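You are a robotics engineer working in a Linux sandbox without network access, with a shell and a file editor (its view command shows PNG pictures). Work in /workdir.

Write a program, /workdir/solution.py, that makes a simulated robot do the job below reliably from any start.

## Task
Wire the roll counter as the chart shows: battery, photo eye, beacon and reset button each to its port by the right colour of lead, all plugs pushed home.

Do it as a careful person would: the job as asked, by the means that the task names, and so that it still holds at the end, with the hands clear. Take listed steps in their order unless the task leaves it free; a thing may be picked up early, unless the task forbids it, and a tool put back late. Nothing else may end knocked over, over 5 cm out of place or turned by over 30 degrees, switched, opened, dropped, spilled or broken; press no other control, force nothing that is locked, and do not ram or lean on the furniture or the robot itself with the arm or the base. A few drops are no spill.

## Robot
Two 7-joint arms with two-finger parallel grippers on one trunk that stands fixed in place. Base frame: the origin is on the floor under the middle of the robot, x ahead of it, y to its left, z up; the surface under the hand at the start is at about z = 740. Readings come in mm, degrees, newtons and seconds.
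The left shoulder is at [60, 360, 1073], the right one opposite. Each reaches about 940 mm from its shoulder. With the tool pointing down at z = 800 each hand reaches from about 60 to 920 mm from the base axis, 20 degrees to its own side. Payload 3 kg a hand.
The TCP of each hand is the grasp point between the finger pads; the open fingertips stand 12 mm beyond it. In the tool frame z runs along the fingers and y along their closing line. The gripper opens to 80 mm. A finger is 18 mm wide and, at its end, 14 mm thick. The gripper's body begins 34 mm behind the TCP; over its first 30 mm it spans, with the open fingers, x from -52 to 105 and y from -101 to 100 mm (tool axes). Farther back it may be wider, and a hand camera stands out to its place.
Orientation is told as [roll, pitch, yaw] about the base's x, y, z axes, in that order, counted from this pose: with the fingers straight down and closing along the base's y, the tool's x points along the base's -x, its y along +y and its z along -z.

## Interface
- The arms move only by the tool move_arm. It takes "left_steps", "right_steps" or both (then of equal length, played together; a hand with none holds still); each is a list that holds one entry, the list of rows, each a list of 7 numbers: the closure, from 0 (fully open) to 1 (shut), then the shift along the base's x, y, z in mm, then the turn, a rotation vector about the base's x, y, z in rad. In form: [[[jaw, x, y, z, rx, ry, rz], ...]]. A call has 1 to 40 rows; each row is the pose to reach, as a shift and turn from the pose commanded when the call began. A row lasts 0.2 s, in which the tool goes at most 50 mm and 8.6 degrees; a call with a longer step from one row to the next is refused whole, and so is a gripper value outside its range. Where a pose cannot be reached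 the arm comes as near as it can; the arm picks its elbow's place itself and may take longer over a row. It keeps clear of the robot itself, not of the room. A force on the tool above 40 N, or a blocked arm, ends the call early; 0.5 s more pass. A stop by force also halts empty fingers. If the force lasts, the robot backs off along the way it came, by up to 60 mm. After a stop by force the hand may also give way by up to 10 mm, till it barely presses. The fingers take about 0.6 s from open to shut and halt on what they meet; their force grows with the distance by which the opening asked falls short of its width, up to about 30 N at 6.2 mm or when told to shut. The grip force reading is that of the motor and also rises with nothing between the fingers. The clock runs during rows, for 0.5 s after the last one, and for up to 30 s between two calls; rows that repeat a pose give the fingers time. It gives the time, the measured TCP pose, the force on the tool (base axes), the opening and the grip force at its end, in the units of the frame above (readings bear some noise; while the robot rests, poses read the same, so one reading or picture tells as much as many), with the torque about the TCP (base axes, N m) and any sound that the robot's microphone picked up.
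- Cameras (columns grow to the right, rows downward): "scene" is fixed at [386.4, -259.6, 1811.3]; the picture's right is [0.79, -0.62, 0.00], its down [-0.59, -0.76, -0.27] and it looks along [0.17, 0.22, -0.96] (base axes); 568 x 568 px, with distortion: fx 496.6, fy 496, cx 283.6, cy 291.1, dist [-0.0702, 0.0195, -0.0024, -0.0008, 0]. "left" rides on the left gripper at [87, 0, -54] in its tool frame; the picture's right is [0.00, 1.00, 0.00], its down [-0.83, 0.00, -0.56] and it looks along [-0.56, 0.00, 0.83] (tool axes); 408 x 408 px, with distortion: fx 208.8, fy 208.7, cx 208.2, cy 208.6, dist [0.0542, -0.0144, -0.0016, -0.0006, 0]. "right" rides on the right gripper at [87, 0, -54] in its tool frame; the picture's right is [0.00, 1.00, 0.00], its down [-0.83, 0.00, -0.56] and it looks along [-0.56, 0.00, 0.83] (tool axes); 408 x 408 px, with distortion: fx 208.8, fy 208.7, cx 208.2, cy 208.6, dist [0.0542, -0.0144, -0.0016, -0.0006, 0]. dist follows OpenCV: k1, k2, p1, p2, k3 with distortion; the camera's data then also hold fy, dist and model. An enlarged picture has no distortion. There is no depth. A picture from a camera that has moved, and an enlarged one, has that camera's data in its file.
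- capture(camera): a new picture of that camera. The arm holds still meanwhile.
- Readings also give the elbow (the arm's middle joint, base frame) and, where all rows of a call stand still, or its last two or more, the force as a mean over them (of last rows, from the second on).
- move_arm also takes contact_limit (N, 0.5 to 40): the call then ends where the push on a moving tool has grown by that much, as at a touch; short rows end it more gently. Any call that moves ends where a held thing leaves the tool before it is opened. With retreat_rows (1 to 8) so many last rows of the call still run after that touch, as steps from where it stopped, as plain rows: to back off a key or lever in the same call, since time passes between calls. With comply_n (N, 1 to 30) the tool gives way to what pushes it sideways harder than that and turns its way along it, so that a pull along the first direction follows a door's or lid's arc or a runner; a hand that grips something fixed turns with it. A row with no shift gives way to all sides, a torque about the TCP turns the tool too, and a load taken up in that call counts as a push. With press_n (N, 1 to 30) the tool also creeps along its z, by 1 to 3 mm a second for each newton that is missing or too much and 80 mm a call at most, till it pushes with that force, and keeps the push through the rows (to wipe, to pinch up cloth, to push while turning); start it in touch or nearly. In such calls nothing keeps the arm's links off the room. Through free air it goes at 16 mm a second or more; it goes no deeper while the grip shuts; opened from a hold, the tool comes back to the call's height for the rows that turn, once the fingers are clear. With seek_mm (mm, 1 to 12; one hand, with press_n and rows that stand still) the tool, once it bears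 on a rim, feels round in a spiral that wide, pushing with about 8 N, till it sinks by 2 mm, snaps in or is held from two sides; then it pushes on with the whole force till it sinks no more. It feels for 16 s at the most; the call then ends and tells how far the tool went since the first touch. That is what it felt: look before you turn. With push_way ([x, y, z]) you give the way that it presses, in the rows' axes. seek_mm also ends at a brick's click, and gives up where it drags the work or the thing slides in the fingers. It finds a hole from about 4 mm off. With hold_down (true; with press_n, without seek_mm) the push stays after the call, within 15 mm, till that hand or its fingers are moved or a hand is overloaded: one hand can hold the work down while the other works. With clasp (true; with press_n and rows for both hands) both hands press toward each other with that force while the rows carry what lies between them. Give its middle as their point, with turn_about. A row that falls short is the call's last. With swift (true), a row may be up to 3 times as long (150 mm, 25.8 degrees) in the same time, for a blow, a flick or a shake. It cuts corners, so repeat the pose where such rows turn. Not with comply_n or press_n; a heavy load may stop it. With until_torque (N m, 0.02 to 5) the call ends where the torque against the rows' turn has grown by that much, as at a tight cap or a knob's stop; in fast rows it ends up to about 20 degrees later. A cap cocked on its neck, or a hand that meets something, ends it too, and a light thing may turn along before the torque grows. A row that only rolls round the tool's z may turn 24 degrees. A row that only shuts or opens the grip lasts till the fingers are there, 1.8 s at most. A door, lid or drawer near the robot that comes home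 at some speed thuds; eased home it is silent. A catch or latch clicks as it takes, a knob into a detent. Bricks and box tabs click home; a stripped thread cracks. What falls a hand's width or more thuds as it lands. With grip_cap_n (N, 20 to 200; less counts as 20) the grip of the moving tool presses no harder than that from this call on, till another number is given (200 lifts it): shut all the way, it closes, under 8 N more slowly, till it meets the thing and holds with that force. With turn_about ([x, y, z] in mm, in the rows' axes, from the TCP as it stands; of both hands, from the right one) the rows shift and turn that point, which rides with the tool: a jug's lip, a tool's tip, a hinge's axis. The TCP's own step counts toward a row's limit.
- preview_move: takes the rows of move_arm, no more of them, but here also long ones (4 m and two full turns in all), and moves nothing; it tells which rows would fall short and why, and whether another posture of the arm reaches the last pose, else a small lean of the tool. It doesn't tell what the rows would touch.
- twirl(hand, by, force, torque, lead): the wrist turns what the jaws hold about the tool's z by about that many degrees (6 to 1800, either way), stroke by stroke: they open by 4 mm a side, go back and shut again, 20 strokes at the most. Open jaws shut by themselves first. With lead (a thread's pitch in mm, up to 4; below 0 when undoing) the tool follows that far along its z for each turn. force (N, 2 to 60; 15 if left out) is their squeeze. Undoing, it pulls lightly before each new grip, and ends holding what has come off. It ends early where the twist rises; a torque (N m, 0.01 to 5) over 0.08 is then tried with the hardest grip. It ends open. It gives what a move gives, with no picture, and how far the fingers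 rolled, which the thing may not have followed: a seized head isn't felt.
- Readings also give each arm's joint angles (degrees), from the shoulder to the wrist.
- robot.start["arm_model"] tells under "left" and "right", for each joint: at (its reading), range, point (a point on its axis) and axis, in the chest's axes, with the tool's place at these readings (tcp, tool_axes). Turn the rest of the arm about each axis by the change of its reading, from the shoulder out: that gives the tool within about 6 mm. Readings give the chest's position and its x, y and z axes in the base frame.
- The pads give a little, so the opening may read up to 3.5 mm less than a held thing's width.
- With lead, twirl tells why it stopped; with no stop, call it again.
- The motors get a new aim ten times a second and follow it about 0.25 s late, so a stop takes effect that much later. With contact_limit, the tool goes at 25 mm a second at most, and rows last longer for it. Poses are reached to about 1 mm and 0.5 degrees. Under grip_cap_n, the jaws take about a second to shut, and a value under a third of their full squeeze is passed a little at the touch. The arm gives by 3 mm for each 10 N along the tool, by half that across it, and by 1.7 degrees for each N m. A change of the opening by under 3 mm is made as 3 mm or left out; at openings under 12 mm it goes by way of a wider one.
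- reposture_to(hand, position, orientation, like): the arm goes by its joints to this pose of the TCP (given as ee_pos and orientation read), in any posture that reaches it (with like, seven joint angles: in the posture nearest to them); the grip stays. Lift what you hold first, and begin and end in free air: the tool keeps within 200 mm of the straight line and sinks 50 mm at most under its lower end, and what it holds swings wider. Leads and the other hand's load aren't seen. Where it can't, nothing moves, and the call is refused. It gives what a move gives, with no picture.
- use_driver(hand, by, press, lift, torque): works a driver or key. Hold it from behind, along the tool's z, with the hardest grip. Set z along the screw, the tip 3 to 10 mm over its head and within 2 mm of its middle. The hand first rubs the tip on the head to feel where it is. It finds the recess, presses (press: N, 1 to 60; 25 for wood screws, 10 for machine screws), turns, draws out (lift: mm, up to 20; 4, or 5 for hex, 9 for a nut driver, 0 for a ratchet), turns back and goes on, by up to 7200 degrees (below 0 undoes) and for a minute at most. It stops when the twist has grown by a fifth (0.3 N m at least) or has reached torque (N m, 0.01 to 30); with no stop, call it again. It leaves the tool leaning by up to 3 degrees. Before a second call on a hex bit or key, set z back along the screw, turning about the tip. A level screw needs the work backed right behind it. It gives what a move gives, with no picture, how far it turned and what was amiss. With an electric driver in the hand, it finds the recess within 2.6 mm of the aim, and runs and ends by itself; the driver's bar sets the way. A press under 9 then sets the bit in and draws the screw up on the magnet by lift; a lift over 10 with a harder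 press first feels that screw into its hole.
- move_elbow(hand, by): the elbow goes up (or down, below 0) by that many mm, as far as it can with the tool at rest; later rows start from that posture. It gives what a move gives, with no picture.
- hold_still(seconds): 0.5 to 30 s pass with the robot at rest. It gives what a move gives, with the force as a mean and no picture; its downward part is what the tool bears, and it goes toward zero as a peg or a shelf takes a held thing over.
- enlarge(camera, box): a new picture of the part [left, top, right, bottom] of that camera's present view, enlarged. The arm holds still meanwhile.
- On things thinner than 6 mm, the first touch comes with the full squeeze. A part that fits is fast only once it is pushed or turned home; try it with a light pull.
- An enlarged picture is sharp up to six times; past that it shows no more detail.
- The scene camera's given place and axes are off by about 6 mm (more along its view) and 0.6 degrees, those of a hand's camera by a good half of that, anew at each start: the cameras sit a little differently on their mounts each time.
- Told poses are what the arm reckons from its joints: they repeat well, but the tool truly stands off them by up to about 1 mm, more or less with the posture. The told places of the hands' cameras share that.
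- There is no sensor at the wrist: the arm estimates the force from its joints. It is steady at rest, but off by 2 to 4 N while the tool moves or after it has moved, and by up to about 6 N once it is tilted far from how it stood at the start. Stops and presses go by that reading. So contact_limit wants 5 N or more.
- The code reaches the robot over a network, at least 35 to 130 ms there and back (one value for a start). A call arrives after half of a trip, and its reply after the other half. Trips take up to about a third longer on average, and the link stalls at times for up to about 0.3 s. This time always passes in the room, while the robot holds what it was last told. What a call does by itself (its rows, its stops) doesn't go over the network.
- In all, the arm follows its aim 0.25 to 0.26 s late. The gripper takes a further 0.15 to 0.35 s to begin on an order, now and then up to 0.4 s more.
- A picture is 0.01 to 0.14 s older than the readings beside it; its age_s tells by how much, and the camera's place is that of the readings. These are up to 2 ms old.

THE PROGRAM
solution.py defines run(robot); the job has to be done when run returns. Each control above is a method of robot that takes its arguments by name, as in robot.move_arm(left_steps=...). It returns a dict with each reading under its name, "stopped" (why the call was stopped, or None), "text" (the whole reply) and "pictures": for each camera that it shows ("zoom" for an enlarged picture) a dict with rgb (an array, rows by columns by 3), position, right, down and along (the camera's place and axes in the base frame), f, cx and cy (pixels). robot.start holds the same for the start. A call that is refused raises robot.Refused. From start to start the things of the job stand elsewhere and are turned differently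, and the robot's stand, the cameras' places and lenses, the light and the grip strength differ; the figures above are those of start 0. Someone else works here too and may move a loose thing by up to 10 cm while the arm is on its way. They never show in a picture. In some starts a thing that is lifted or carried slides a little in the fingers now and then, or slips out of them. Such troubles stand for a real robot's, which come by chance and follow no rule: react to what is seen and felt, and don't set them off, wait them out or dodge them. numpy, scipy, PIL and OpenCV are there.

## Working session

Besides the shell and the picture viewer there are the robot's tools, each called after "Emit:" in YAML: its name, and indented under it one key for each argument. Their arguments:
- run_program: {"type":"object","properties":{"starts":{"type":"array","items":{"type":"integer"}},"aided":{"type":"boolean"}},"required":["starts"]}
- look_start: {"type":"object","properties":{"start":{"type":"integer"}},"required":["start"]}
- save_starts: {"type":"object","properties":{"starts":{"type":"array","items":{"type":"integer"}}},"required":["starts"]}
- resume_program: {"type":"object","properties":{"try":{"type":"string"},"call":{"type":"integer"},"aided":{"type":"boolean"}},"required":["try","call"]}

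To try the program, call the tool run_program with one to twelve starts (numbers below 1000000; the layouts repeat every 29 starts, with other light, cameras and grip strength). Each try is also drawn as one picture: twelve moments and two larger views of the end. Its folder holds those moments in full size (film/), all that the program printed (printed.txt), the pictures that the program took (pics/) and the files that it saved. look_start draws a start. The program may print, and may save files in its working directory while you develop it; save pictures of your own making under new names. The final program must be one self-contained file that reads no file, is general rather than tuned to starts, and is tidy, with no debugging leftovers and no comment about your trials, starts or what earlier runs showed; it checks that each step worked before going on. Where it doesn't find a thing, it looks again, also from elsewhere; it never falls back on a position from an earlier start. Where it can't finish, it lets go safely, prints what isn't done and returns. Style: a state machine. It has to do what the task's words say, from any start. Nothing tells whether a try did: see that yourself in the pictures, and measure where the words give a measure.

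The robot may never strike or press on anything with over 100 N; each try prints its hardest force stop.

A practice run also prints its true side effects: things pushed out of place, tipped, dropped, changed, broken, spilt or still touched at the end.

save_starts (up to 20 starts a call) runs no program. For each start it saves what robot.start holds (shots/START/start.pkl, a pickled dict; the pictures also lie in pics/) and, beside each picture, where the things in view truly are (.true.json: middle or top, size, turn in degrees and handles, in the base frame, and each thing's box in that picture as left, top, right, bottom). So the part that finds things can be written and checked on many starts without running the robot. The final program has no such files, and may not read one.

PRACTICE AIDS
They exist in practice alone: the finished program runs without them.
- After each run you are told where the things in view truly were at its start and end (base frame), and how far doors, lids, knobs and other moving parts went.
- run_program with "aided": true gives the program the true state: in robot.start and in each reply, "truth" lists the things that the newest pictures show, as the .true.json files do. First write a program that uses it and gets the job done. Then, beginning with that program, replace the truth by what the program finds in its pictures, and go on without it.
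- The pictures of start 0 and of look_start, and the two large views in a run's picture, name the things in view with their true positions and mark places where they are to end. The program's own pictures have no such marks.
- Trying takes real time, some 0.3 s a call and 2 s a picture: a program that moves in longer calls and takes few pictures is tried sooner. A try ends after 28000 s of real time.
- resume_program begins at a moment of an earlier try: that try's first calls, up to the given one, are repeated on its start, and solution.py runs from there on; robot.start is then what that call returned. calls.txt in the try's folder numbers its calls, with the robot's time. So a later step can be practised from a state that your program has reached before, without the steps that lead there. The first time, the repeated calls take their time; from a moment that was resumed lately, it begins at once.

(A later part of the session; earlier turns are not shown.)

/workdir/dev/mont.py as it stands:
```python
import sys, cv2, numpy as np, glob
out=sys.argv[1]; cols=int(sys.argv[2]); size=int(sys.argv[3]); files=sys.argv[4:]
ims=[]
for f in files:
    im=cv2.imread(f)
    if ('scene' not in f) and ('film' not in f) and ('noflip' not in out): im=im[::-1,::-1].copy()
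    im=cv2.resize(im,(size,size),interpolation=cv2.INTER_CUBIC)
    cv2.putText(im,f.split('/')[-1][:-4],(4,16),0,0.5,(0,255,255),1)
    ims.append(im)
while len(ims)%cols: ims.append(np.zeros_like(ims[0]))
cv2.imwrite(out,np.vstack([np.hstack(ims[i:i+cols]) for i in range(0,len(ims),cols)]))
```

Emit:
run_program:
  starts: [29,30,31,32,33,34,35,36,37,38,39,40]
  aided: true

```text
start 29: the program ran to its end; ended at 9 s after 15 calls; force stops 0; side effects: none; picture: runs/008_start29/film.png
truly, at the start (base frame, mm): blue lead middle [622.0, -419.0, 743.0]; blue plug middle [739.0, -404.0, 747.0], turned -94.0 degrees; blue plug middle [736.0, -448.0, 747.0], turned -94.0 degrees; red lead middle [738.0, 289.0, 744.0]; red plug middle [848.0, 299.0, 747.0], turned -85.0 degrees; red plug middle [852.0, 255.0, 747.0], turned -85.0 degrees; green lead middle [719.0, -290.0, 743.0]; green plug middle [845.0, -308.0, 747.0], turned -112.0 degrees; green plug middle [828.0, -349.0, 747.0], turned -112.0 degrees; yellow lead middle [775.0, 331.0, 743.0]; yellow plug middle [876.0, 392.0, 747.0], turned -69.0 degrees; yellow plug middle [891.0, 351.0, 747.0], turned -69.0 degrees
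truly, at the end (base frame, mm): blue lead middle [622.0, -419.0, 743.0]; blue plug middle [739.0, -404.0, 747.0], turned -94.0 degrees; blue plug middle [736.0, -448.0, 747.0], turned -94.0 degrees; red lead middle [738.0, 289.0, 744.0]; red plug middle [848.0, 299.0, 747.0], turned -85.0 degrees; red plug middle [852.0, 255.0, 747.0], turned -85.0 degrees; green lead middle [719.0, -290.0, 743.0]; green plug middle [845.0, -308.0, 747.0], turned -112.0 degrees; green plug middle [828.0, -349.0, 747.0], turned -112.0 degrees; yellow lead middle [775.0, 331.0, 743.0]; yellow plug middle [876.0, 392.0, 747.0], turned -69.0 degrees; yellow plug middle [891.0, 351.0, 747.0], turned -69.0 degrees
row [708.  -2.   0.] 4.943793594837189
left [618. 188. 910.] [618.2, 188.0, 909.8] [0.1, 5.1, 20.0] None 1.9
right [ 618. -192.  910.] [617.7, -192.3, 909.9] [-0.2, 5.2, -20.2] None 1.9
left [628. 158. 840.] [627.9, 157.6, 839.9] [0.0, -25.0, 0.0] None 3.7
right [ 628. -162.  840.] [627.5, -162.2, 840.3] [0.3, -24.8, -0.3] None 3.7
left [638. 168. 850.] [638.3, 167.8, 850.2] [0.2, -19.8, -35.0] None 5.5
right [ 638. -172.  850.] [637.8, -172.1, 850.0] [0.0, -19.9, 35.1] None 5.5
left [598. 328. 990.] [597.9, 327.7, 990.5] [0.1, 0.0, 0.0] None 7.4
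right [ 598. -332.  990.] [597.8, -331.4, 990.0] [0.1, 0.1, 0.0] None 7.4
left [758. 398. 970.] [757.6, 398.2, 969.8] [0.0, -4.9, -0.1] None 9.2
right [ 758. -402.  970.] [757.5, -402.2, 970.0] [-0.3, -4.9, 0.2] None 9.2

start 30: the program ran to its end; ended at 10 s after 15 calls; force stops 0; side effects: none; picture: runs/008_start30/film.png
truly, at the start (base frame, mm): blue lead middle [712.0, -456.0, 743.0]; blue plug middle [821.0, -500.0, 747.0], turned -122.0 degrees; blue plug middle [798.0, -537.0, 747.0], turned -122.0 degrees; red lead middle [740.0, 186.0, 743.0]; red plug middle [845.0, 192.0, 747.0], turned -80.0 degrees; red plug middle [853.0, 148.0, 747.0], turned -80.0 degrees; green lead middle [820.0, -449.0, 747.0]; green plug middle [916.0, -375.0, 747.0], turned -53.0 degrees; green plug middle [942.0, -410.0, 747.0], turned -53.0 degrees; yellow lead middle [696.0, 355.0, 743.0]; yellow plug middle [814.0, 351.0, 747.0], turned -103.0 degrees; yellow plug middle [804.0, 308.0, 747.0], turned -103.0 degrees
truly, at the end (base frame, mm): blue lead middle [712.0, -456.0, 743.0]; blue plug middle [821.0, -500.0, 747.0], turned -122.0 degrees; blue plug middle [798.0, -537.0, 747.0], turned -122.0 degrees; red lead middle [740.0, 186.0, 743.0]; red plug middle [845.0, 192.0, 747.0], turned -80.0 degrees; red plug middle [853.0, 148.0, 747.0], turned -80.0 degrees; green lead middle [820.0, -449.0, 747.0]; green plug middle [916.0, -375.0, 747.0], turned -53.0 degrees; green plug middle [942.0, -410.0, 747.0], turned -53.0 degrees; yellow lead middle [696.0, 355.0, 743.0]; yellow plug middle [814.0, 351.0, 747.0], turned -103.0 degrees; yellow plug middle [804.0, 308.0, 747.0], turned -103.0 degrees
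row [ 7.08000000e+02 -1.06000000e+02 -8.72664626e-03] 3.7521253526210785
left [618.  84. 910.] [617.9, 83.4, 909.3] [0.0, 5.2, 20.0] None 1.9
right [ 618. -296.  910.] [618.0, -296.2, 910.0] [-0.2, 5.1, -20.3] None 1.9
left [628.  54. 840.] [628.0, 53.9, 840.0] [0.0, -24.7, 0.0] None 3.9
right [ 628. -266.  840.] [628.1, -266.2, 840.2] [0.1, -25.0, 0.0] None 3.9
left [638.  64. 850.] [638.1, 63.6, 850.4] [0.0, -19.9, -35.0] None 5.8
right [ 638. -276.  850.] [638.2, -275.8, 850.1] [-0.1, -20.0, 35.0] None 5.8
left [598. 224. 990.] [598.4, 223.7, 990.3] [-0.1, -0.1, 0.0] None 7.8
right [ 598. -436.  990.] [598.0, -436.2, 989.8] [-0.1, -0.2, 0.0] None 7.8
left [758. 294. 970.] [757.9, 294.3, 969.4] [-0.1, -4.9, -0.1] None 9.7
right [ 758. -506.  970.] [757.9, -506.6, 969.4] [0.0, -4.9, -0.1] None 9.7

start 31: the program ran to its end; ended at 10 s after 15 calls; force stops 0; side effects: none; picture: runs/008_start31/film.png
truly, at the start (base frame, mm): blue lead middle [802.0, -287.0, 743.0]; blue plug middle [893.0, -213.0, 747.0], turned -62.0 degrees; blue plug middle [914.0, -252.0, 747.0], turned -62.0 degrees; red lead middle [750.0, 394.0, 743.0]; red plug middle [857.0, 435.0, 747.0], turned -75.0 degrees; red plug middle [868.0, 392.0, 747.0], turned -75.0 degrees; green lead middle [606.0, -148.0, 743.0]; green plug middle [721.0, -201.0, 747.0], turned -125.0 degrees; green plug middle [696.0, -237.0, 747.0], turned -125.0 degrees; yellow lead middle [585.0, 493.0, 743.0]; yellow plug middle [673.0, 572.0, 747.0], turned -59.0 degrees; yellow plug middle [696.0, 535.0, 747.0], turned -59.0 degrees
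truly, at the end (base frame, mm): blue lead middle [802.0, -287.0, 743.0]; blue plug middle [893.0, -213.0, 747.0], turned -62.0 degrees; blue plug middle [914.0, -252.0, 747.0], turned -62.0 degrees; red lead middle [750.0, 394.0, 743.0]; red plug middle [857.0, 435.0, 747.0], turned -75.0 degrees; red plug middle [868.0, 392.0, 747.0], turned -75.0 degrees; green lead middle [606.0, -148.0, 743.0]; green plug middle [721.0, -201.0, 747.0], turned -125.0 degrees; green plug middle [696.0, -237.0, 747.0], turned -125.0 degrees; yellow lead middle [585.0, 493.0, 743.0]; yellow plug middle [673.0, 572.0, 747.0], turned -59.0 degrees; yellow plug middle [696.0, 535.0, 747.0], turned -59.0 degrees
row [ 7.18000000e+02  1.00000000e+02 -1.74532925e-02] 4.017559051513672
left [628. 290. 910.] [628.6, 290.2, 909.8] [0.1, 5.1, 20.1] None 2.0
right [628. -90. 910.] [627.6, -90.6, 910.2] [-0.1, 5.1, -20.1] None 2.0
left [638. 260. 840.] [638.6, 259.8, 840.4] [-0.2, -25.0, 0.1] None 4.0
right [638. -60. 840.] [638.0, -60.4, 839.5] [0.0, -25.0, 0.0] None 4.0
left [648. 270. 850.] [648.7, 270.1, 850.3] [0.1, -20.2, -34.9] None 5.9
right [648. -70. 850.] [648.2, -70.8, 849.8] [-0.1, -20.3, 34.9] None 5.9
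left [608. 430. 990.] [607.6, 429.3, 990.9] [0.0, 0.0, 0.0] None 7.9
right [ 608. -230.  990.] [607.5, -229.7, 989.8] [0.0, 0.0, 0.1] None 7.9
left [768. 500. 970.] [768.1, 500.0, 969.4] [0.2, -4.9, -0.1] None 9.6
right [ 768. -300.  970.] [767.9, -300.3, 969.2] [-0.2, -4.7, 0.2] None 9.6

start 32: the program ran to its end; ended at 11 s after 15 calls; force stops 0; side effects: none; picture: runs/008_start32/film.png
truly, at the start (base frame, mm): blue lead middle [813.0, -393.0, 744.0]; blue plug middle [905.0, -324.0, 747.0], turned -57.0 degrees; blue plug middle [929.0, -361.0, 747.0], turned -57.0 degrees; red lead middle [570.0, 351.0, 743.0]; red plug middle [686.0, 340.0, 747.0], turned -106.0 degrees; red plug middle [674.0, 298.0, 747.0], turned -106.0 degrees; green lead middle [698.0, -361.0, 743.0]; green plug middle [822.0, -336.0, 747.0], turned -89.0 degrees; green plug middle [822.0, -380.0, 747.0], turned -89.0 degrees; yellow lead middle [628.0, 443.0, 743.0]; yellow plug middle [746.0, 455.0, 747.0], turned -95.0 degrees; yellow plug middle [742.0, 412.0, 747.0], turned -95.0 degrees
truly, at the end (base frame, mm): blue lead middle [813.0, -393.0, 744.0]; blue plug middle [905.0, -324.0, 747.0], turned -57.0 degrees; blue plug middle [929.0, -361.0, 747.0], turned -57.0 degrees; red lead middle [570.0, 351.0, 743.0]; red plug middle [686.0, 340.0, 747.0], turned -106.0 degrees; red plug middle [674.0, 298.0, 747.0], turned -106.0 degrees; green lead middle [698.0, -361.0, 743.0]; green plug middle [822.0, -336.0, 747.0], turned -89.0 degrees; green plug middle [822.0, -380.0, 747.0], turned -89.0 degrees; yellow lead middle [628.0, 443.0, 743.0]; yellow plug middle [746.0, 455.0, 747.0], turned -95.0 degrees; yellow plug middle [742.0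, 412.0, 747.0], turned -95.0 degrees
row [ 7.12000000e+02 -6.00000000e+00 -8.72664626e-03] 5.166091561317444
left [622. 184. 910.] [622.1, 183.1, 910.5] [0.0, 5.0, 19.7] None 2.1
right [ 622. -196.  910.] [621.7, -196.5, 909.4] [0.1, 5.1, -19.9] None 2.1
left [632. 154. 840.] [632.4, 154.0, 840.4] [0.0, -25.0, -0.2] None 4.2
right [ 632. -166.  840.] [631.7, -166.9, 840.1] [0.0, -24.9, -0.1] None 4.2
left [642. 164. 850.] [642.3, 164.1, 849.9] [0.0, -19.9, -35.2] None 6.3
right [ 642. -176.  850.] [642.3, -176.3, 850.6] [-0.1, -20.0, 34.9] None 6.3
left [602. 324. 990.] [602.1, 323.4, 990.2] [0.0, 0.0, 0.0] None 8.4
right [ 602. -336.  990.] [601.7, -335.9, 990.1] [0.3, -0.1, -0.1] None 8.4
left [762. 394. 970.] [761.9, 393.9, 969.9] [0.2, -5.0, 0.1] None 10.4
right [ 762. -406.  970.] [761.7, -406.7, 970.0] [-0.2, -5.1, -0.1] None 10.4

start 33: the program ran to its end; ended at 11 s after 15 calls; force stops 0; side effects: none; picture: runs/008_start33/film.png
truly, at the start (base frame, mm): blue lead middle [558.0, -489.0, 743.0]; blue plug middle [674.0, -464.0, 747.0], turned -89.0 degrees; blue plug middle [675.0, -508.0, 747.0], turned -89.0 degrees; red lead middle [787.0, 255.0, 743.0]; red plug middle [896.0, 215.0, 747.0], turned -121.0 degrees; red plug middle [873.0, 177.0, 747.0], turned -121.0 degrees; green lead middle [585.0, -360.0, 743.0]; green plug middle [709.0, -341.0, 747.0], turned -91.0 degrees; green plug middle [708.0, -385.0, 747.0], turned -91.0 degrees; yellow lead middle [782.0, 315.0, 743.0]; yellow plug middle [872.0, 314.0, 747.0], turned -66.0 degrees; yellow plug middle [890.0, 274.0, 747.0], turned -66.0 degrees
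truly, at the end (base frame, mm): blue lead middle [558.0, -489.0, 743.0]; blue plug middle [674.0, -464.0, 747.0], turned -89.0 degrees; blue plug middle [675.0, -508.0, 747.0], turned -89.0 degrees; red lead middle [787.0, 255.0, 743.0]; red plug middle [896.0, 215.0, 747.0], turned -121.0 degrees; red plug middle [873.0, 177.0, 747.0], turned -121.0 degrees; green lead middle [585.0, -360.0, 743.0]; green plug middle [709.0, -341.0, 747.0], turned -91.0 degrees; green plug middle [708.0, -385.0, 747.0], turned -91.0 degrees; yellow lead middle [782.0, 315.0, 743.0]; yellow plug middle [872.0, 314.0, 747.0], turned -66.0 degrees; yellow plug middle [890.0, 274.0, 747.0], turned -66.0 degrees
row [ 7.20000000e+02 -5.20000000e+01  1.74532925e-02] 4.823513031005859
left [630. 138. 910.] [630.7, 137.3, 909.6] [0.0, 5.2, 20.2] None 2.1
right [ 630. -242.  910.] [629.8, -242.9, 910.0] [0.2, 5.0, -20.1] None 2.1
left [640. 108. 840.] [639.7, 107.7, 840.0] [-0.1, -24.9, 0.1] None 4.1
right [ 640. -212.  840.] [640.1, -211.9, 840.2] [-0.1, -25.1, 0.2] None 4.1
left [650. 118. 850.] [650.7, 117.6, 850.1] [0.1, -19.7, -34.9] None 6.1
right [ 650. -222.  850.] [650.0, -221.8, 850.2] [0.1, -19.8, 35.1] None 6.1
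left [610. 278. 990.] [610.3, 278.1, 990.2] [0.1, 0.0, -0.1] None 8.2
right [ 610. -382.  990.] [609.8, -382.4, 989.9] [0.1, -0.2, -0.1] None 8.2
left [770. 348. 970.] [770.2, 348.4, 970.5] [0.0, -5.1, -0.1] None 10.3
right [ 770. -452.  970.] [770.1, -452.2, 969.8] [0.0, -5.1, -0.1] None 10.3

start 34: the program ran to its end; ended at 10 s after 15 calls; force stops 0; side effects: none; picture: runs/008_start34/film.png
truly, at the start (base frame, mm): blue lead middle [768.0, -453.0, 743.0]; blue plug middle [879.0, -415.0, 747.0], turned -82.0 degrees; blue plug middle [886.0, -458.0, 747.0], turned -82.0 degrees; red lead middle [605.0, 277.0, 743.0]; red plug middle [699.0, 344.0, 747.0], turned -65.0 degrees; red plug middle [717.0, 304.0, 747.0], turned -65.0 degrees; green lead middle [668.0, -299.0, 743.0]; green plug middle [793.0, -286.0, 747.0], turned -94.0 degrees; green plug middle [789.0, -330.0, 747.0], turned -94.0 degrees; yellow lead middle [715.0, 429.0, 743.0]; yellow plug middle [828.0, 396.0, 747.0], turned -117.0 degrees; yellow plug middle [809.0, 357.0, 747.0], turned -117.0 degrees
truly, at the end (base frame, mm): blue lead middle [768.0, -453.0, 743.0]; blue plug middle [879.0, -415.0, 747.0], turned -82.0 degrees; blue plug middle [886.0, -458.0, 747.0], turned -82.0 degrees; red lead middle [605.0, 277.0, 743.0]; red plug middle [699.0, 344.0, 747.0], turned -65.0 degrees; red plug middle [717.0, 304.0, 747.0], turned -65.0 degrees; green lead middle [668.0, -299.0, 743.0]; green plug middle [793.0, -286.0, 747.0], turned -94.0 degrees; green plug middle [789.0, -330.0, 747.0], turned -94.0 degrees; yellow lead middle [715.0, 429.0, 743.0]; yellow plug middle [828.0, 396.0, 747.0], turned -117.0 degrees; yellow plug middle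 [809.0, 357.0, 747.0], turned -117.0 degrees
row [ 7.12000000e+02 -2.20000000e+01 -1.74532925e-02] 3.7906262278556824
left [622. 168. 910.] [622.1, 167.5, 909.9] [0.0, 5.2, 20.0] None 1.9
right [ 622. -212.  910.] [621.8, -211.7, 910.1] [0.0, 4.9, -20.0] None 1.9
left [632. 138. 840.] [632.5, 138.3, 840.2] [-0.1, -25.0, 0.0] None 3.9
right [ 632. -182.  840.] [631.3, -181.9, 840.5] [0.0, -24.9, 0.0] None 3.9
left [642. 148. 850.] [641.7, 147.4, 849.9] [0.1, -19.9, -34.9] None 5.9
right [ 642. -192.  850.] [641.7, -192.0, 849.7] [-0.1, -20.1, 35.0] None 5.9
left [602. 308. 990.] [601.9, 307.9, 989.7] [-0.1, -0.1, -0.1] None 7.9
right [ 602. -352.  990.] [601.8, -352.6, 989.9] [-0.1, 0.0, 0.2] None 7.9
left [762. 378. 970.] [762.5, 378.5, 969.8] [0.1, -4.9, 0.1] None 9.9
right [ 762. -422.  970.] [761.8, -422.2, 970.0] [0.1, -4.8, 0.1] None 9.9

start 35: the program ran to its end; ended at 10 s after 15 calls; force stops 0; side effects: none; picture: runs/008_start35/film.png
truly, at the start (base frame, mm): blue lead middle [782.0, -412.0, 743.0]; blue plug middle [891.0, -367.0, 747.0], turned -78.0 degrees; blue plug middle [900.0, -410.0, 747.0], turned -78.0 degrees; red lead middle [831.0, 287.0, 744.0]; red plug middle [917.0, 342.0, 747.0], turned -69.0 degrees; red plug middle [932.0, 302.0, 747.0], turned -69.0 degrees; green lead middle [690.0, -301.0, 743.0]; green plug middle [815.0, -281.0, 747.0], turned -91.0 degrees; green plug middle [814.0, -325.0, 747.0], turned -91.0 degrees; yellow lead middle [737.0, 440.0, 743.0]; yellow plug middle [823.0, 521.0, 747.0], turned -57.0 degrees; yellow plug middle [846.0, 484.0, 747.0], turned -57.0 degrees
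truly, at the end (base frame, mm): blue lead middle [782.0, -412.0, 743.0]; blue plug middle [891.0, -367.0, 747.0], turned -78.0 degrees; blue plug middle [900.0, -410.0, 747.0], turned -78.0 degrees; red lead middle [831.0, 287.0, 744.0]; red plug middle [917.0, 342.0, 747.0], turned -69.0 degrees; red plug middle [932.0, 302.0, 747.0], turned -69.0 degrees; green lead middle [690.0, -301.0, 743.0]; green plug middle [815.0, -281.0, 747.0], turned -91.0 degrees; green plug middle [814.0, -325.0, 747.0], turned -91.0 degrees; yellow lead middle [737.0, 440.0, 743.0]; yellow plug middle [823.0, 521.0, 747.0], turned -57.0 degrees; yellow plug middle [846.0, 484.0, 747.0], turned -57.0 degrees
row [712.  48.   0.] 6.463123857975006
left [622. 238. 910.] [621.6, 237.4, 909.7] [0.0, 5.0, 19.8] None 2.0
right [ 622. -142.  910.] [621.7, -142.3, 909.6] [0.0, 4.9, -19.7] None 2.0
left [632. 208. 840.] [631.9, 207.8, 840.1] [0.0, -24.9, -0.1] None 4.0
right [ 632. -112.  840.] [631.6, -111.7, 840.2] [0.1, -25.1, 0.1] None 4.0
left [642. 218. 850.] [642.1, 218.3, 850.1] [0.0, -20.1, -34.9] None 6.0
right [ 642. -122.  850.] [642.0, -122.2, 850.3] [0.1, -19.9, 35.0] None 6.0
left [602. 378. 990.] [601.7, 377.9, 989.8] [-0.1, 0.0, 0.0] None 7.9
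right [ 602. -282.  990.] [601.4, -282.1, 990.6] [-0.1, -0.2, 0.0] None 7.9
left [762. 448. 970.] [762.0, 447.7, 970.1] [-0.1, -5.0, 0.2] None 9.8
right [ 762. -352.  970.] [761.7, -352.7, 970.1] [0.0, -4.8, 0.2] None 9.8

start 36: the program ran to its end; ended at 10 s after 15 calls; force stops 0; side effects: none; picture: runs/008_start36/film.png
truly, at the start (base frame, mm): blue lead middle [700.0, -374.0, 743.0]; blue plug middle [814.0, -406.0, 747.0], turned -117.0 degrees; blue plug middle [794.0, -446.0, 747.0], turned -117.0 degrees; red lead middle [771.0, 278.0, 743.0]; red plug middle [871.0, 283.0, 747.0], turned -74.0 degrees; red plug middle [883.0, 241.0, 747.0], turned -74.0 degrees; green lead middle [567.0, -332.0, 744.0]; green plug middle [690.0, -305.0, 747.0], turned -88.0 degrees; green plug middle [691.0, -350.0, 748.0], turned -87.0 degrees; yellow lead middle [602.0, 379.0, 743.0]; yellow plug middle [708.0, 431.0, 747.0], turned -75.0 degrees; yellow plug middle [720.0, 389.0, 747.0], turned -75.0 degrees
truly, at the end (base frame, mm): blue lead middle [700.0, -374.0, 743.0]; blue plug middle [814.0, -406.0, 747.0], turned -117.0 degrees; blue plug middle [794.0, -446.0, 747.0], turned -117.0 degrees; red lead middle [771.0, 278.0, 743.0]; red plug middle [871.0, 283.0, 747.0], turned -74.0 degrees; red plug middle [883.0, 241.0, 747.0], turned -74.0 degrees; green lead middle [567.0, -332.0, 744.0]; green plug middle [690.0, -305.0, 747.0], turned -88.0 degrees; green plug middle [691.0, -350.0, 748.0], turned -87.0 degrees; yellow lead middle [602.0, 379.0, 743.0]; yellow plug middle [708.0, 431.0, 747.0], turned -75.0 degrees; yellow plug middle [720.0, 389.0, 747.0], turned -75.0 degrees
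row [712.  -2.   0.] 4.096589468419552
left [622. 188. 910.] [622.1, 188.0, 910.2] [-0.2, 5.1, 19.9] None 1.8
right [ 622. -192.  910.] [622.2, -192.3, 909.7] [-0.2, 5.0, -19.9] None 1.8
left [632. 158. 840.] [632.1, 157.7, 840.4] [-0.1, -25.0, 0.1] None 3.8
right [ 632. -162.  840.] [631.7, -162.7, 840.1] [0.0, -24.9, 0.2] None 3.8
left [642. 168. 850.] [641.8, 168.2, 850.2] [0.1, -19.9, -35.1] None 5.8
right [ 642. -172.  850.] [641.8, -172.1, 849.6] [0.1, -20.0, 35.0] None 5.8
left [602. 328. 990.] [602.4, 327.7, 990.1] [0.1, -0.3, 0.1] None 7.8
right [ 602. -332.  990.] [601.8, -332.2, 989.8] [0.0, 0.0, -0.1] None 7.8
left [762. 398. 970.] [762.1, 398.0, 969.6] [0.0, -4.6, -0.1] None 9.6
right [ 762. -402.  970.] [762.1, -402.5, 969.0] [0.1, -4.6, 0.1] None 9.6

start 37: the program ran to its end; ended at 10 s after 15 calls; force stops 0; side effects: none; picture: runs/008_start37/film.png
truly, at the start (base frame, mm): blue lead middle [703.0, -533.0, 743.0]; blue plug middle [821.0, -525.0, 747.0], turned -98.0 degrees; blue plug middle [815.0, -568.0, 747.0], turned -98.0 degrees; red lead middle [566.0, 297.0, 743.0]; red plug middle [675.0, 258.0, 747.0], turned -121.0 degrees; red plug middle [653.0, 220.0, 747.0], turned -121.0 degrees; green lead middle [691.0, -444.0, 743.0]; green plug middle [806.0, -395.0, 747.0], turned -76.0 degrees; green plug middle [817.0, -438.0, 747.0], turned -77.0 degrees; yellow lead middle [685.0, 380.0, 743.0]; yellow plug middle [803.0, 376.0, 747.0], turned -102.0 degrees; yellow plug middle [793.0, 333.0, 747.0], turned -102.0 degrees
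truly, at the end (base frame, mm): blue lead middle [703.0, -533.0, 743.0]; blue plug middle [821.0, -525.0, 747.0], turned -98.0 degrees; blue plug middle [815.0, -568.0, 747.0], turned -98.0 degrees; red lead middle [566.0, 297.0, 743.0]; red plug middle [675.0, 258.0, 747.0], turned -121.0 degrees; red plug middle [653.0, 220.0, 747.0], turned -121.0 degrees; green lead middle [691.0, -444.0, 743.0]; green plug middle [806.0, -395.0, 747.0], turned -76.0 degrees; green plug middle [817.0, -438.0, 747.0], turned -77.0 degrees; yellow lead middle [685.0, 380.0, 743.0]; yellow plug middle [803.0, 376.0, 747.0], turned -102.0 degrees; yellow plug middle [793.0, 333.0, 747.0], turned -102.0 degrees
row [ 7.12000000e+02 -9.60000000e+01  8.72664626e-03] 5.009395956993103
left [622.  94. 910.] [622.0, 93.8, 909.3] [-0.1, 5.2, 20.1] None 1.9
right [ 622. -286.  910.] [621.8, -286.0, 909.4] [0.0, 5.0, -19.8] None 1.9
left [632.  64. 840.] [632.0, 64.1, 840.1] [-0.1, -25.0, -0.2] None 3.8
right [ 632. -256.  840.] [632.1, -256.3, 840.2] [0.0, -25.1, 0.1] None 3.8
left [642.  74. 850.] [641.7, 74.6, 850.3] [0.1, -20.2, -35.1] None 5.7
right [ 642. -266.  850.] [641.5, -266.0, 850.1] [-0.1, -20.0, 35.0] None 5.7
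left [602. 234. 990.] [602.1, 233.8, 989.9] [0.0, -0.1, 0.0] None 7.7
right [ 602. -426.  990.] [601.6, -426.0, 990.8] [0.2, -0.1, -0.1] None 7.7
left [762. 304. 970.] [762.0, 304.6, 969.7] [0.1, -5.1, 0.0] None 9.5
right [ 762. -496.  970.] [761.2, -496.4, 969.6] [-0.1, -5.1, 0.0] None 9.5

start 38: the program ran to its end; ended at 9 s after 15 calls; force stops 0; side effects: none; picture: runs/008_start38/film.png
truly, at the start (base frame, mm): blue lead middle [791.0, -485.0, 743.0]; blue plug middle [877.0, -403.0, 747.0], turned -57.0 degrees; blue plug middle [900.0, -440.0, 747.0], turned -57.0 degrees; red lead middle [723.0, 308.0, 743.0]; red plug middle [835.0, 338.0, 747.0], turned -86.0 degrees; red plug middle [838.0, 294.0, 747.0], turned -86.0 degrees; green lead middle [791.0, -266.0, 743.0]; green plug middle [908.0, -240.0, 747.0], turned -120.0 degrees; green plug middle [886.0, -278.0, 747.0], turned -120.0 degrees; yellow lead middle [794.0, 392.0, 743.0]; yellow plug middle [904.0, 435.0, 747.0], turned -79.0 degrees; yellow plug middle [912.0, 392.0, 747.0], turned -79.0 degrees
truly, at the end (base frame, mm): blue lead middle [791.0, -485.0, 743.0]; blue plug middle [877.0, -403.0, 747.0], turned -57.0 degrees; blue plug middle [900.0, -440.0, 747.0], turned -57.0 degrees; red lead middle [723.0, 308.0, 743.0]; red plug middle [835.0, 338.0, 747.0], turned -86.0 degrees; red plug middle [838.0, 294.0, 747.0], turned -86.0 degrees; green lead middle [791.0, -266.0, 743.0]; green plug middle [908.0, -240.0, 747.0], turned -120.0 degrees; green plug middle [886.0, -278.0, 747.0], turned -120.0 degrees; yellow lead middle [794.0, 392.0, 743.0]; yellow plug middle [904.0, 435.0, 747.0], turned -79.0 degrees; yellow plug middle [912.0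, 392.0, 747.0], turned -79.0 degrees
row [ 7.20000000e+02 -6.00000000e+00 -1.74532925e-02] 5.024062693119049
left [630. 184. 910.] [630.3, 183.8, 909.9] [0.0, 5.1, 20.0] None 1.7
right [ 630. -196.  910.] [629.7, -196.1, 909.9] [0.0, 4.9, -19.9] None 1.7
left [640. 154. 840.] [639.9, 153.6, 840.3] [-0.1, -25.0, -0.1] None 3.6
right [ 640. -166.  840.] [640.1, -166.1, 839.8] [0.3, -24.9, 0.0] None 3.6
left [650. 164. 850.] [650.0, 164.4, 850.2] [0.1, -19.8, -34.9] None 5.5
right [ 650. -176.  850.] [649.8, -176.2, 850.6] [-0.1, -19.9, 35.2] None 5.5
left [610. 324. 990.] [610.0, 323.7, 990.9] [0.0, 0.0, -0.1] None 7.5
right [ 610. -336.  990.] [609.4, -336.2, 989.7] [0.2, 0.0, -0.1] None 7.5
left [770. 394. 970.] [769.6, 394.2, 970.2] [0.1, -5.0, 0.0] None 9.3
right [ 770. -406.  970.] [769.9, -406.5, 969.9] [0.1, -4.9, 0.1] None 9.3

start 39: the program ran to its end; ended at 11 s after 15 calls; force stops 0; side effects: none; picture: runs/008_start39/film.png
truly, at the start (base frame, mm): blue lead middle [754.0, -509.0, 743.0]; blue plug middle [845.0, -433.0, 747.0], turned -61.0 degrees; blue plug middle [866.0, -471.0, 747.0], turned -61.0 degrees; red lead middle [646.0, 302.0, 743.0]; red plug middle [752.0, 349.0, 747.0], turned -77.0 degrees; red plug middle [762.0, 307.0, 747.0], turned -77.0 degrees; green lead middle [605.0, -272.0, 743.0]; green plug middle [724.0, -315.0, 747.0], turned -120.0 degrees; green plug middle [702.0, -353.0, 747.0], turned -120.0 degrees; yellow lead middle [761.0, 374.0, 743.0]; yellow plug middle [840.0, 359.0, 747.0], turned -66.0 degrees; yellow plug middle [857.0, 319.0, 747.0], turned -66.0 degrees
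truly, at the end (base frame, mm): blue lead middle [754.0, -509.0, 743.0]; blue plug middle [845.0, -433.0, 747.0], turned -61.0 degrees; blue plug middle [866.0, -471.0, 747.0], turned -61.0 degrees; red lead middle [646.0, 302.0, 743.0]; red plug middle [752.0, 349.0, 747.0], turned -77.0 degrees; red plug middle [762.0, 307.0, 747.0], turned -77.0 degrees; green lead middle [605.0, -272.0, 743.0]; green plug middle [724.0, -315.0, 747.0], turned -120.0 degrees; green plug middle [702.0, -353.0, 747.0], turned -120.0 degrees; yellow lead middle [761.0, 374.0, 743.0]; yellow plug middle [840.0, 359.0, 747.0], turned -66.0 degrees; yellow plug middle [857.0, 319.0, 747.0], turned -66.0 degrees
row [ 7.18000000e+02  2.00000000e+00 -8.72664626e-03] 6.108046680688858
left [628. 192. 910.] [628.4, 191.9, 910.1] [0.0, 5.0, 19.9] None 2.2
right [ 628. -188.  910.] [627.8, -187.9, 909.4] [0.1, 4.9, -20.0] None 2.2
left [638. 162. 840.] [638.3, 161.6, 840.3] [-0.1, -25.0, -0.1] None 4.4
right [ 638. -158.  840.] [637.7, -157.9, 839.8] [0.2, -25.0, -0.2] None 4.4
left [648. 172. 850.] [648.1, 171.9, 850.2] [-0.1, -20.0, -35.0] None 6.5
right [ 648. -168.  850.] [647.9, -168.1, 849.8] [-0.1, -20.1, 35.3] None 6.5
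left [608. 332. 990.] [607.9, 331.7, 990.2] [-0.1, -0.2, 0.2] None 8.7
right [ 608. -328.  990.] [607.7, -327.4, 990.4] [0.0, -0.1, -0.1] None 8.7
left [768. 402. 970.] [768.0, 401.8, 970.2] [-0.1, -4.7, -0.1] None 10.8
right [ 768. -398.  970.] [767.6, -398.4, 969.8] [0.0, -4.9, 0.0] None 10.8

start 40: the program ran to its end; ended at 11 s after 15 calls; force stops 0; side effects: none; picture: runs/008_start40/film.png
truly, at the start (base frame, mm): blue lead middle [818.0, -389.0, 743.0]; blue plug middle [927.0, -343.0, 747.0], turned -78.0 degrees; blue plug middle [936.0, -386.0, 747.0], turned -78.0 degrees; red lead middle [666.0, 376.0, 743.0]; red plug middle [779.0, 399.0, 747.0], turned -89.0 degrees; red plug middle [780.0, 355.0, 747.0], turned -89.0 degrees; green lead middle [756.0, -309.0, 743.0]; green plug middle [864.0, -243.0, 747.0], turned -69.0 degrees; green plug middle [879.0, -284.0, 747.0], turned -69.0 degrees; yellow lead middle [731.0, 533.0, 743.0]; yellow plug middle [839.0, 486.0, 747.0], turned -124.0 degrees; yellow plug middle [815.0, 449.0, 747.0], turned -124.0 degrees
truly, at the end (base frame, mm): blue lead middle [818.0, -389.0, 743.0]; blue plug middle [927.0, -343.0, 747.0], turned -78.0 degrees; blue plug middle [936.0, -386.0, 747.0], turned -78.0 degrees; red lead middle [666.0, 376.0, 743.0]; red plug middle [779.0, 399.0, 747.0], turned -89.0 degrees; red plug middle [780.0, 355.0, 747.0], turned -89.0 degrees; green lead middle [756.0, -309.0, 743.0]; green plug middle [864.0, -243.0, 747.0], turned -69.0 degrees; green plug middle [879.0, -284.0, 747.0], turned -69.0 degrees; yellow lead middle [731.0, 533.0, 743.0]; yellow plug middle [839.0, 486.0, 747.0], turned -124.0 degrees; yellow plug middle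 [815.0, 449.0, 747.0], turned -124.0 degrees
row [ 7.66000000e+02  3.40000000e+01 -4.36332313e-02] 2.589083045721054
left [676. 224. 910.] [676.2, 223.8, 909.8] [-0.2, 5.1, 20.0] None 2.6
right [ 676. -156.  910.] [675.7, -155.7, 909.7] [0.0, 4.9, -19.9] None 2.6
left [686. 194. 840.] [686.0, 193.9, 839.8] [-0.2, -24.9, 0.2] None 5.2
right [ 686. -126.  840.] [685.7, -125.8, 839.8] [-0.1, -25.0, -0.2] None 5.2
left [696. 204. 850.] [696.3, 203.4, 849.8] [0.2, -19.9, -35.0] None 7.1
right [ 696. -136.  850.] [696.1, -136.9, 850.3] [-0.1, -19.9, 35.1] None 7.1
left [656. 364. 990.] [655.8, 363.7, 990.2] [0.2, 0.0, 0.0] None 9.0
right [ 656. -296.  990.] [656.1, -296.2, 990.7] [-0.1, 0.0, 0.0] None 9.0
left [816. 434. 970.] [816.1, 433.2, 969.8] [0.2, -4.8, -0.2] None 10.9
right [ 816. -366.  970.] [815.3, -366.4, 969.4] [0.1, -5.0, 0.0] None 10.9
```

```bash
cd /workdir; ls -d runs/*; cat runs/*_start30/printed.txt
```

```text
runs/002_start1
runs/004_start0
runs/005_start0
runs/006_start0
runs/007_start0
runs/008_start29
runs/008_start30
runs/008_start31
runs/008_start32
runs/008_start33
runs/008_start34
runs/008_start35
runs/008_start36
runs/008_start37
runs/008_start38
runs/008_start39
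runs/008_start40
row [ 7.08000000e+02 -1.06000000e+02 -8.72664626e-03] 3.7521253526210785
left [618.  84. 910.] [617.9, 83.4, 909.3] [0.0, 5.2, 20.0] None 1.9
right [ 618. -296.  910.] [618.0, -296.2, 910.0] [-0.2, 5.1, -20.3] None 1.9
left [628.  54. 840.] [628.0, 53.9, 840.0] [0.0, -24.7, 0.0] None 3.9
right [ 628. -266.  840.] [628.1, -266.2, 840.2] [0.1, -25.0, 0.0] None 3.9
left [638.  64. 850.] [638.1, 63.6, 850.4] [0.0, -19.9, -35.0] None 5.8
right [ 638. -276.  850.] [638.2, -275.8, 850.1] [-0.1, -20.0, 35.0] None 5.8
left [598. 224. 990.] [598.4, 223.7, 990.3] [-0.1, -0.1, 0.0] None 7.8
right [ 598. -436.  990.] [598.0, -436.2, 989.8] [-0.1, -0.2, 0.0] None 7.8
left [758. 294. 970.] [757.9, 294.3, 969.4] [-0.1, -4.9, -0.1] None 9.7
right [ 758. -506.  970.] [757.9, -506.6, 969.4] [0.0, -4.9, -0.1] None 9.7
```

```bash
cd /workdir
ls runs/008_start40/pics | grep png | tr '\n' ' '; python3 dev/mont.py view/a.png 5 360 $(ls runs/008_start40/pics/*left.png | grep -v 000_) $(ls runs/008_start33/pics/*left.png | grep -v 000_) $(ls runs/008_start36/pics/*right.png | grep -v 000_)
```

```text
000_left.png 000_right.png 000_scene.png 002_left.png 003_right.png 006_left.png 007_right.png 009_left.png 010_right.png 012_left.png 013_right.png 016_left.png 017_right.png 
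```

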